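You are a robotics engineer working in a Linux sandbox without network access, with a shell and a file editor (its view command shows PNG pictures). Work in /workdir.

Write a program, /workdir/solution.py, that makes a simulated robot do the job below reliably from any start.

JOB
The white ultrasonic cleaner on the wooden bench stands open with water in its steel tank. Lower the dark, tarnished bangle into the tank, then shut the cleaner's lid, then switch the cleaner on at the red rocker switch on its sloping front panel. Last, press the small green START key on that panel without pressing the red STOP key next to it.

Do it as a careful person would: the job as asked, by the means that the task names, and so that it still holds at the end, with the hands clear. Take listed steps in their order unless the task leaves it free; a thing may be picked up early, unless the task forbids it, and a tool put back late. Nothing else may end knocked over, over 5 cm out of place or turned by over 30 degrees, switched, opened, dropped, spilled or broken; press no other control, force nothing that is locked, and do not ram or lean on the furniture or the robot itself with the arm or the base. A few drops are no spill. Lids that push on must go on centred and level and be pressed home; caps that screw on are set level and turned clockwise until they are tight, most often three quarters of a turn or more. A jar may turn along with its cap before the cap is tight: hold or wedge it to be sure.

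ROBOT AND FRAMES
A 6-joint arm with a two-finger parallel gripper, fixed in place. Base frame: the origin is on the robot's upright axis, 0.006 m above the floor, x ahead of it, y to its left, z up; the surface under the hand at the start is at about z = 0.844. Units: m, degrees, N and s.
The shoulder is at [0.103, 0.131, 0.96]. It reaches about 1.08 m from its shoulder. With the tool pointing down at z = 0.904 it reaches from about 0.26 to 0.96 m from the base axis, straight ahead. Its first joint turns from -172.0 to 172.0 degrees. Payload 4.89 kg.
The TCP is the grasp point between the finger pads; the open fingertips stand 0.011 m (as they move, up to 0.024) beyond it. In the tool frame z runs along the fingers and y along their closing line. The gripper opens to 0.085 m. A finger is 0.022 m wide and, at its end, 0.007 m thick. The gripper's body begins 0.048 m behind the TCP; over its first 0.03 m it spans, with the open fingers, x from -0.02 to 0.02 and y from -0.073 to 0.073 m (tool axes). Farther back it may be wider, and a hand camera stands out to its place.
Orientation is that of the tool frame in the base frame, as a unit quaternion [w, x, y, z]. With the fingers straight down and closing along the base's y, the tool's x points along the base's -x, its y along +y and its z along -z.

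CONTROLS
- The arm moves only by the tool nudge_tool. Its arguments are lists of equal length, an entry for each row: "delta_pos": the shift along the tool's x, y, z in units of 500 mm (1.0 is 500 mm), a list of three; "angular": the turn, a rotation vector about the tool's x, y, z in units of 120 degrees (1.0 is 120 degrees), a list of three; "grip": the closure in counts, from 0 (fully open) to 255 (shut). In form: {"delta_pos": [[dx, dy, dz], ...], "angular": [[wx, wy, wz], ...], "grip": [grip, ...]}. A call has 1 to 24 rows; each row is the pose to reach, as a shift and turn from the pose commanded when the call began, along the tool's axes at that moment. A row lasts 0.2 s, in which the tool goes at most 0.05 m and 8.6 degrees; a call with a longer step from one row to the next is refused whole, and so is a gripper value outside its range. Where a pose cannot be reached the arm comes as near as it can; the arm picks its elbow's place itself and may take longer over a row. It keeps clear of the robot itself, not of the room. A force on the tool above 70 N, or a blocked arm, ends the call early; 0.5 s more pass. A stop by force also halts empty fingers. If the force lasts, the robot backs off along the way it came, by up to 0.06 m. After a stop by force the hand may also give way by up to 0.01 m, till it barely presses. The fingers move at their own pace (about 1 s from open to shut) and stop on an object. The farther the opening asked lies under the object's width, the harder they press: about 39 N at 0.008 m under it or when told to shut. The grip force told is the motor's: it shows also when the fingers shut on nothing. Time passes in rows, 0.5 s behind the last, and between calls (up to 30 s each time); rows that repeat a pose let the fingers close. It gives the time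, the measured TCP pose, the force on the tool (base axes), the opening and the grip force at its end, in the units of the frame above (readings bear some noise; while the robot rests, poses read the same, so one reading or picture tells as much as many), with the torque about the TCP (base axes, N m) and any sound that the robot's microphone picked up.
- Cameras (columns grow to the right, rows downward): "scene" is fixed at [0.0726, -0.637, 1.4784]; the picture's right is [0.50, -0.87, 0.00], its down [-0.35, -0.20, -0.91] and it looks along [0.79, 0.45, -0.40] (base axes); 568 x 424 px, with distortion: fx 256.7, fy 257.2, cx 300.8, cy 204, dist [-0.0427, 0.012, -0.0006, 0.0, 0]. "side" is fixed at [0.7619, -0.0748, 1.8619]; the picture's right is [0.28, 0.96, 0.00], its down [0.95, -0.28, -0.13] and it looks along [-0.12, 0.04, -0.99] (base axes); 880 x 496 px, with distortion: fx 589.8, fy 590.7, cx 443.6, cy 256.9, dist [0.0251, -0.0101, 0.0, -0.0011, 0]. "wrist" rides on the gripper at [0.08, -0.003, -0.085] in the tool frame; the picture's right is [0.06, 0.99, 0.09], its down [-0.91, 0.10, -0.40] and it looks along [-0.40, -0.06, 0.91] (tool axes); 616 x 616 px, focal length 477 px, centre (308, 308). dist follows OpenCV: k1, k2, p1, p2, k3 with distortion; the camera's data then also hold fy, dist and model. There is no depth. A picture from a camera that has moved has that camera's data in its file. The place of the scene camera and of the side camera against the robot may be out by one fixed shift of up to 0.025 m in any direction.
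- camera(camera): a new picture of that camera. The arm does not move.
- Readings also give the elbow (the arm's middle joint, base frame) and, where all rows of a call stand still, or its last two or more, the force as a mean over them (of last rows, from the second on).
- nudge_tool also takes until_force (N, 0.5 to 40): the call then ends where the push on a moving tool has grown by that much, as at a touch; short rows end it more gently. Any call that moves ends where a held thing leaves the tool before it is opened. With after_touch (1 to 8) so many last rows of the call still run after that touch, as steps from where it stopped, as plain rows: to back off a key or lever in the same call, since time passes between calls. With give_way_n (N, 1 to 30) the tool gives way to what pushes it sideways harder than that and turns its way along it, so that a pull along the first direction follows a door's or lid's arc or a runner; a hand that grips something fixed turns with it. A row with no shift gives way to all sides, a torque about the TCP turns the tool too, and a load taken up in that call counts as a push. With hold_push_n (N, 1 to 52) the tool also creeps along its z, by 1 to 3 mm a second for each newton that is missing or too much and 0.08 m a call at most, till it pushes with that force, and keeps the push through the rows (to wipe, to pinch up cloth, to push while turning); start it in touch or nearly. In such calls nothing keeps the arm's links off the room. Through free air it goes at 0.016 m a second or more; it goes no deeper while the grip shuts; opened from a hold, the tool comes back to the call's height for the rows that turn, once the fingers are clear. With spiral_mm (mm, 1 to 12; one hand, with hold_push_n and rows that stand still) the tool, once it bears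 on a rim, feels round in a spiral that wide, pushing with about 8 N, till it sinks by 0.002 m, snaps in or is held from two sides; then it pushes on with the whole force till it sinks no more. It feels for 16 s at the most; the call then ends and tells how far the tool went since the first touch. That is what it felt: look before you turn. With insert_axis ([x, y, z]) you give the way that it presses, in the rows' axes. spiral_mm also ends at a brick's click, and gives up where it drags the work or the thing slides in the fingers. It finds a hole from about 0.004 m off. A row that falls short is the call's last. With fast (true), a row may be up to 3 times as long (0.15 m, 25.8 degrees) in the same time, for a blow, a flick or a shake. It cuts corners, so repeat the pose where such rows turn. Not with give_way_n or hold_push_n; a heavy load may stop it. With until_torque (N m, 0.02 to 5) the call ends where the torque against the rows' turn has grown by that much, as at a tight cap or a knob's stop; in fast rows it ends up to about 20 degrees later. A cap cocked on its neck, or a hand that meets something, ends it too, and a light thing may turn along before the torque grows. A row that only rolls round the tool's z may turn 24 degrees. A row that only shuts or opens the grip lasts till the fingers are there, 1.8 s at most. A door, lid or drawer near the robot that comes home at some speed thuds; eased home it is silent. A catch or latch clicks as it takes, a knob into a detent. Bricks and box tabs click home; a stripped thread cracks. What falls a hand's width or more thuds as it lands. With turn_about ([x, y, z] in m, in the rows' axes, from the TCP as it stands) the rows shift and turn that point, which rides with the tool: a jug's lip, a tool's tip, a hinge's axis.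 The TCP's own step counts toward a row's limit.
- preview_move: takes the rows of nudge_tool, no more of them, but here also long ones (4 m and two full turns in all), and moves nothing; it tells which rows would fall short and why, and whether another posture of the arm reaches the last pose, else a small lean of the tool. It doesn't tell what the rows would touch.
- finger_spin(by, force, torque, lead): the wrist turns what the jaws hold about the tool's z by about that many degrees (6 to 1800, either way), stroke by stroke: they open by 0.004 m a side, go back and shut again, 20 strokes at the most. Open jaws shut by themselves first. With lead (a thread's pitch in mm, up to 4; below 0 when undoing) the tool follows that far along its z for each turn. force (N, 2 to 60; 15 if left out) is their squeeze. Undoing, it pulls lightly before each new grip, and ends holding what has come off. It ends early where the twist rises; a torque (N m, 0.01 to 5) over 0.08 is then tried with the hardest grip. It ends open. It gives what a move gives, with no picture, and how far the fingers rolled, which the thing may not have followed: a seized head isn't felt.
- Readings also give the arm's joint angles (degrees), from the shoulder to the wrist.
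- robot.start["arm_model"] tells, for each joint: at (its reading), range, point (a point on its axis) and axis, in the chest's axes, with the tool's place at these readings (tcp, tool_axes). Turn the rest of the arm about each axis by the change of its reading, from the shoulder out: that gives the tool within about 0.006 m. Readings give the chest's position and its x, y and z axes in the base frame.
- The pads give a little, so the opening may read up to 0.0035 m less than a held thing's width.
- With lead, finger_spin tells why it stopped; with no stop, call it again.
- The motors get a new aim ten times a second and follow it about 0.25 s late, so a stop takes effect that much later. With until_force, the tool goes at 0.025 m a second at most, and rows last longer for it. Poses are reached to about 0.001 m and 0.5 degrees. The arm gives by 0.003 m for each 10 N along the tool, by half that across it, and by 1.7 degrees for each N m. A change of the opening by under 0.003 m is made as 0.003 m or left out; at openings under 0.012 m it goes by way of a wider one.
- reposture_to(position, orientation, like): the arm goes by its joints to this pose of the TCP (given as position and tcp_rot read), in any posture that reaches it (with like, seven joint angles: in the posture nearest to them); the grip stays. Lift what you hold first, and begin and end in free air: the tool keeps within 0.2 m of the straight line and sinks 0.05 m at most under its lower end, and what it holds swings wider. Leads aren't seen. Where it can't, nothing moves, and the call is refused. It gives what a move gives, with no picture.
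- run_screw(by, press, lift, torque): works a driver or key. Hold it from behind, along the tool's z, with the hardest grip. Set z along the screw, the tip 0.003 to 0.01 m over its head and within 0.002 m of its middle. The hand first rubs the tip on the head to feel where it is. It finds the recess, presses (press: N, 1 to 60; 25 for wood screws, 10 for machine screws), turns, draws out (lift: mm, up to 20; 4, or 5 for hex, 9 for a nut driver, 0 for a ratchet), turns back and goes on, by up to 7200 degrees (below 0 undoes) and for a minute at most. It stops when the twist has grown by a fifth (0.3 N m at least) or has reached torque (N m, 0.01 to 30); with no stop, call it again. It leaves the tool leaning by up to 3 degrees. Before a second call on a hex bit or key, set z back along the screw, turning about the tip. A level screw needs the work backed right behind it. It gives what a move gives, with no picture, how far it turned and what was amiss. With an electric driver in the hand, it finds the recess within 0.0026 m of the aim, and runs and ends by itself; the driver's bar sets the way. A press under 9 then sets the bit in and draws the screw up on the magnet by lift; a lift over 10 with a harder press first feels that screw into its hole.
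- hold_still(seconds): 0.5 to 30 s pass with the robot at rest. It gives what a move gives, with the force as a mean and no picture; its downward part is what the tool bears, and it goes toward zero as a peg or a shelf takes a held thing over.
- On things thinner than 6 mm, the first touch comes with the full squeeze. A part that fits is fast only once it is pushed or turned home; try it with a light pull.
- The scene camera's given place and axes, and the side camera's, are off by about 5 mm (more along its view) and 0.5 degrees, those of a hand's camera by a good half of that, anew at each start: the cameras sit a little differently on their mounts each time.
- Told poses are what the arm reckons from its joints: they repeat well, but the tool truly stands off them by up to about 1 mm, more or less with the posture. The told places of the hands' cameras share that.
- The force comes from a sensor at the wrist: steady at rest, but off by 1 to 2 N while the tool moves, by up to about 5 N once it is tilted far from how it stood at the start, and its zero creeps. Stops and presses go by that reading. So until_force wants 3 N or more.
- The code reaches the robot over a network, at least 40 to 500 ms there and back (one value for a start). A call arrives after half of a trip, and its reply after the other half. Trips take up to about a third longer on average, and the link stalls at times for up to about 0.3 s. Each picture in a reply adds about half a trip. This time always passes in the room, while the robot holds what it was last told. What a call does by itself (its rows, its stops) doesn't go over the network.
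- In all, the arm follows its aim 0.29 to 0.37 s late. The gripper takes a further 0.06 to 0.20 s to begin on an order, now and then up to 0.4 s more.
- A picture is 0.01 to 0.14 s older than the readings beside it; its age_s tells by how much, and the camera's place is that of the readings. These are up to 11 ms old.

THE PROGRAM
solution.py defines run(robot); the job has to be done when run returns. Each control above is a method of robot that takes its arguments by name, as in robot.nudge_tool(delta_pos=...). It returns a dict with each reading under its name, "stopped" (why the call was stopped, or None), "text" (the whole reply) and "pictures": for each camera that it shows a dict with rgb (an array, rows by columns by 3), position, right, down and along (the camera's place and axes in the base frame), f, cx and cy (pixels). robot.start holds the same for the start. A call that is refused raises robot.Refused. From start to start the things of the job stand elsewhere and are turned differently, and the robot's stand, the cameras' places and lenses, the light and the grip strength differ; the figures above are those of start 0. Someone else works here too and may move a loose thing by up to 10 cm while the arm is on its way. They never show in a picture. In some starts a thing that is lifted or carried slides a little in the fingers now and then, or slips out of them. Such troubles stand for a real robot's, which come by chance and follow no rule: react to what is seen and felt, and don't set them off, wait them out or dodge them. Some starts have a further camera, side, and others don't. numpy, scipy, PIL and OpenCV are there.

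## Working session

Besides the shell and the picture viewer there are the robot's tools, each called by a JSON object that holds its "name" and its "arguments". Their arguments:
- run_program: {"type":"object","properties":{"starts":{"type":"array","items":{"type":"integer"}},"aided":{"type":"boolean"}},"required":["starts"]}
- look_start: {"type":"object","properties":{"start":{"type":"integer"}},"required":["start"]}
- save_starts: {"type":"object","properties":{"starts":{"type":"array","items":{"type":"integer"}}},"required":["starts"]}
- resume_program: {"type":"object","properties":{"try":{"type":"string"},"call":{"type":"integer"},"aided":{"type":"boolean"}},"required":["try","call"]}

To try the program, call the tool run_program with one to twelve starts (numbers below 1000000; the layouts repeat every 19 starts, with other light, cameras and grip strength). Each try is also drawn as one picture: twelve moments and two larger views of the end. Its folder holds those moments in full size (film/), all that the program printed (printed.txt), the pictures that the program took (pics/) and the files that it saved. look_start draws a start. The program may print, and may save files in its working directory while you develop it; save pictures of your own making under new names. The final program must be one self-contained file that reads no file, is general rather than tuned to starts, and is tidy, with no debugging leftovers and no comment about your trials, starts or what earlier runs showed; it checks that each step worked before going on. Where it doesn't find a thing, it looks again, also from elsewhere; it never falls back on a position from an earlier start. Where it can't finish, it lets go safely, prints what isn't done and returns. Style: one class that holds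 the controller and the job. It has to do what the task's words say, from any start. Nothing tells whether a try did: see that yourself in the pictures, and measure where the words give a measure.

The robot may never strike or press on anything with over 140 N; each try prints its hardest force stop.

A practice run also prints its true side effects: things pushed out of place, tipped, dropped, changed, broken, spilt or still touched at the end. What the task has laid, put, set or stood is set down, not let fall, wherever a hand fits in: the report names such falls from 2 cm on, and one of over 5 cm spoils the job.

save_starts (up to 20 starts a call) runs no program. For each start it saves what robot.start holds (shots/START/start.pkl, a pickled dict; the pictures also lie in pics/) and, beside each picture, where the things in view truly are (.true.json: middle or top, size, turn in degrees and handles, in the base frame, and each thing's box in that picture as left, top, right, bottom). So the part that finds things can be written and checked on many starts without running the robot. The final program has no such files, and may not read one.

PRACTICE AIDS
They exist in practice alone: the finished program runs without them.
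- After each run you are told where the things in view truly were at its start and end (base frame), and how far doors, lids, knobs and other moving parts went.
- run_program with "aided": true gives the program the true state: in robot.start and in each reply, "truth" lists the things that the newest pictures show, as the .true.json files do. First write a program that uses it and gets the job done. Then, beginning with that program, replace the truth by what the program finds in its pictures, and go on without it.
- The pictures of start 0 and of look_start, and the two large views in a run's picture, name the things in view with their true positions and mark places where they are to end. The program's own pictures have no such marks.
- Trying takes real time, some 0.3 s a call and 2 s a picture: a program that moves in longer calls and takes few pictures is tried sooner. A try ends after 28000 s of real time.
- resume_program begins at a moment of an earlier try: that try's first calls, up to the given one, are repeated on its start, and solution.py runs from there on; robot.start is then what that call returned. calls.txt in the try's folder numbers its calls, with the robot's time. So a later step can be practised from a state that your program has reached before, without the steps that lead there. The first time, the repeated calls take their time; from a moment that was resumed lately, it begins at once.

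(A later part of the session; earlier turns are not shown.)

View /workdir/viz/chk2009.jpg

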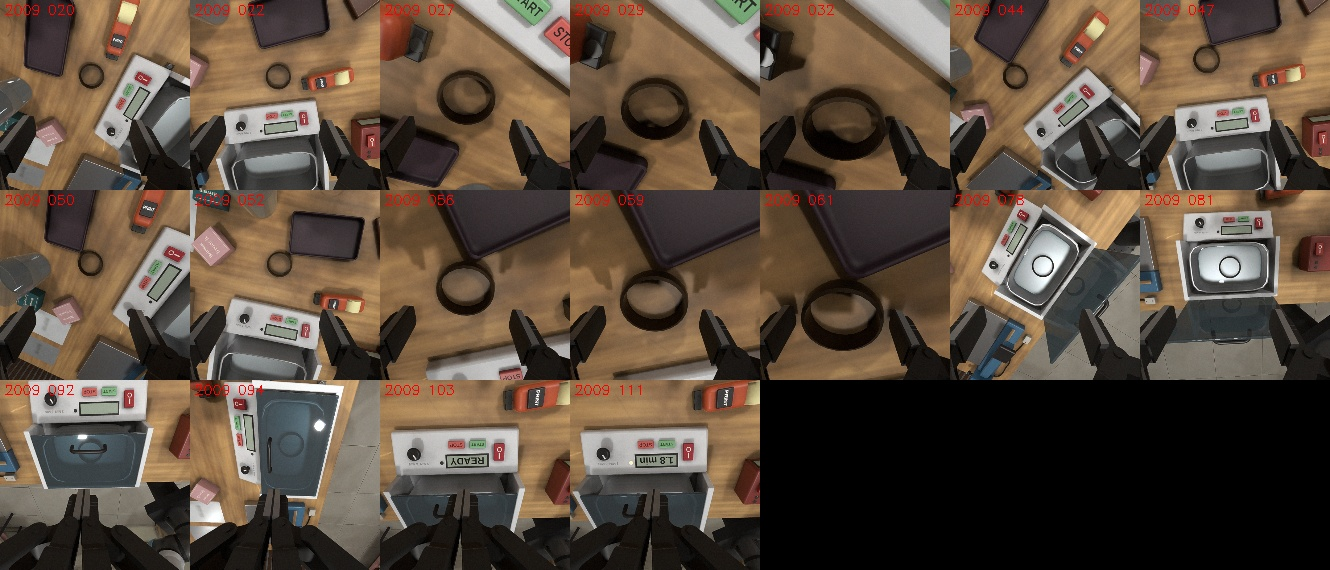

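View /workdir/viz/chk3.jpg

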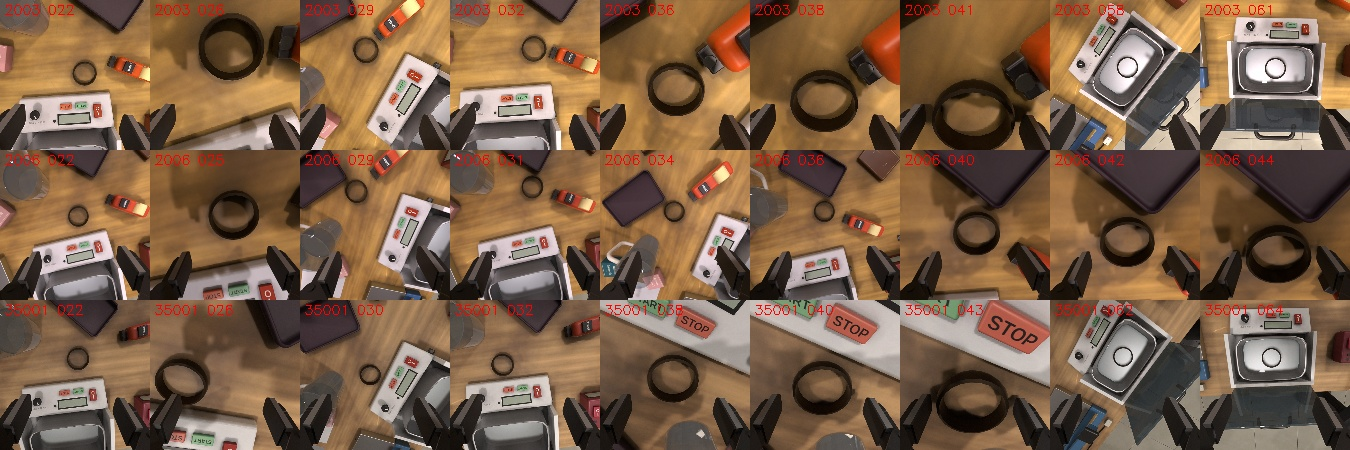

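```bash
cd /workdir && cmp solution.py runs/017_start2009/solution.py && cmp solution.py dev/main.py && echo "final file = the one tried"; for s in 2003 35001; do sed -n '20,45p' runs/017_start$s/calls.txt | awk '{printf "%s", substr($4,1,1)}'; echo; done
```

```text
final file = the one tried
ncnncncnncncncnnnnnnnnnnnn
ncnncncnnncncncnnnnnnnnnnn
```

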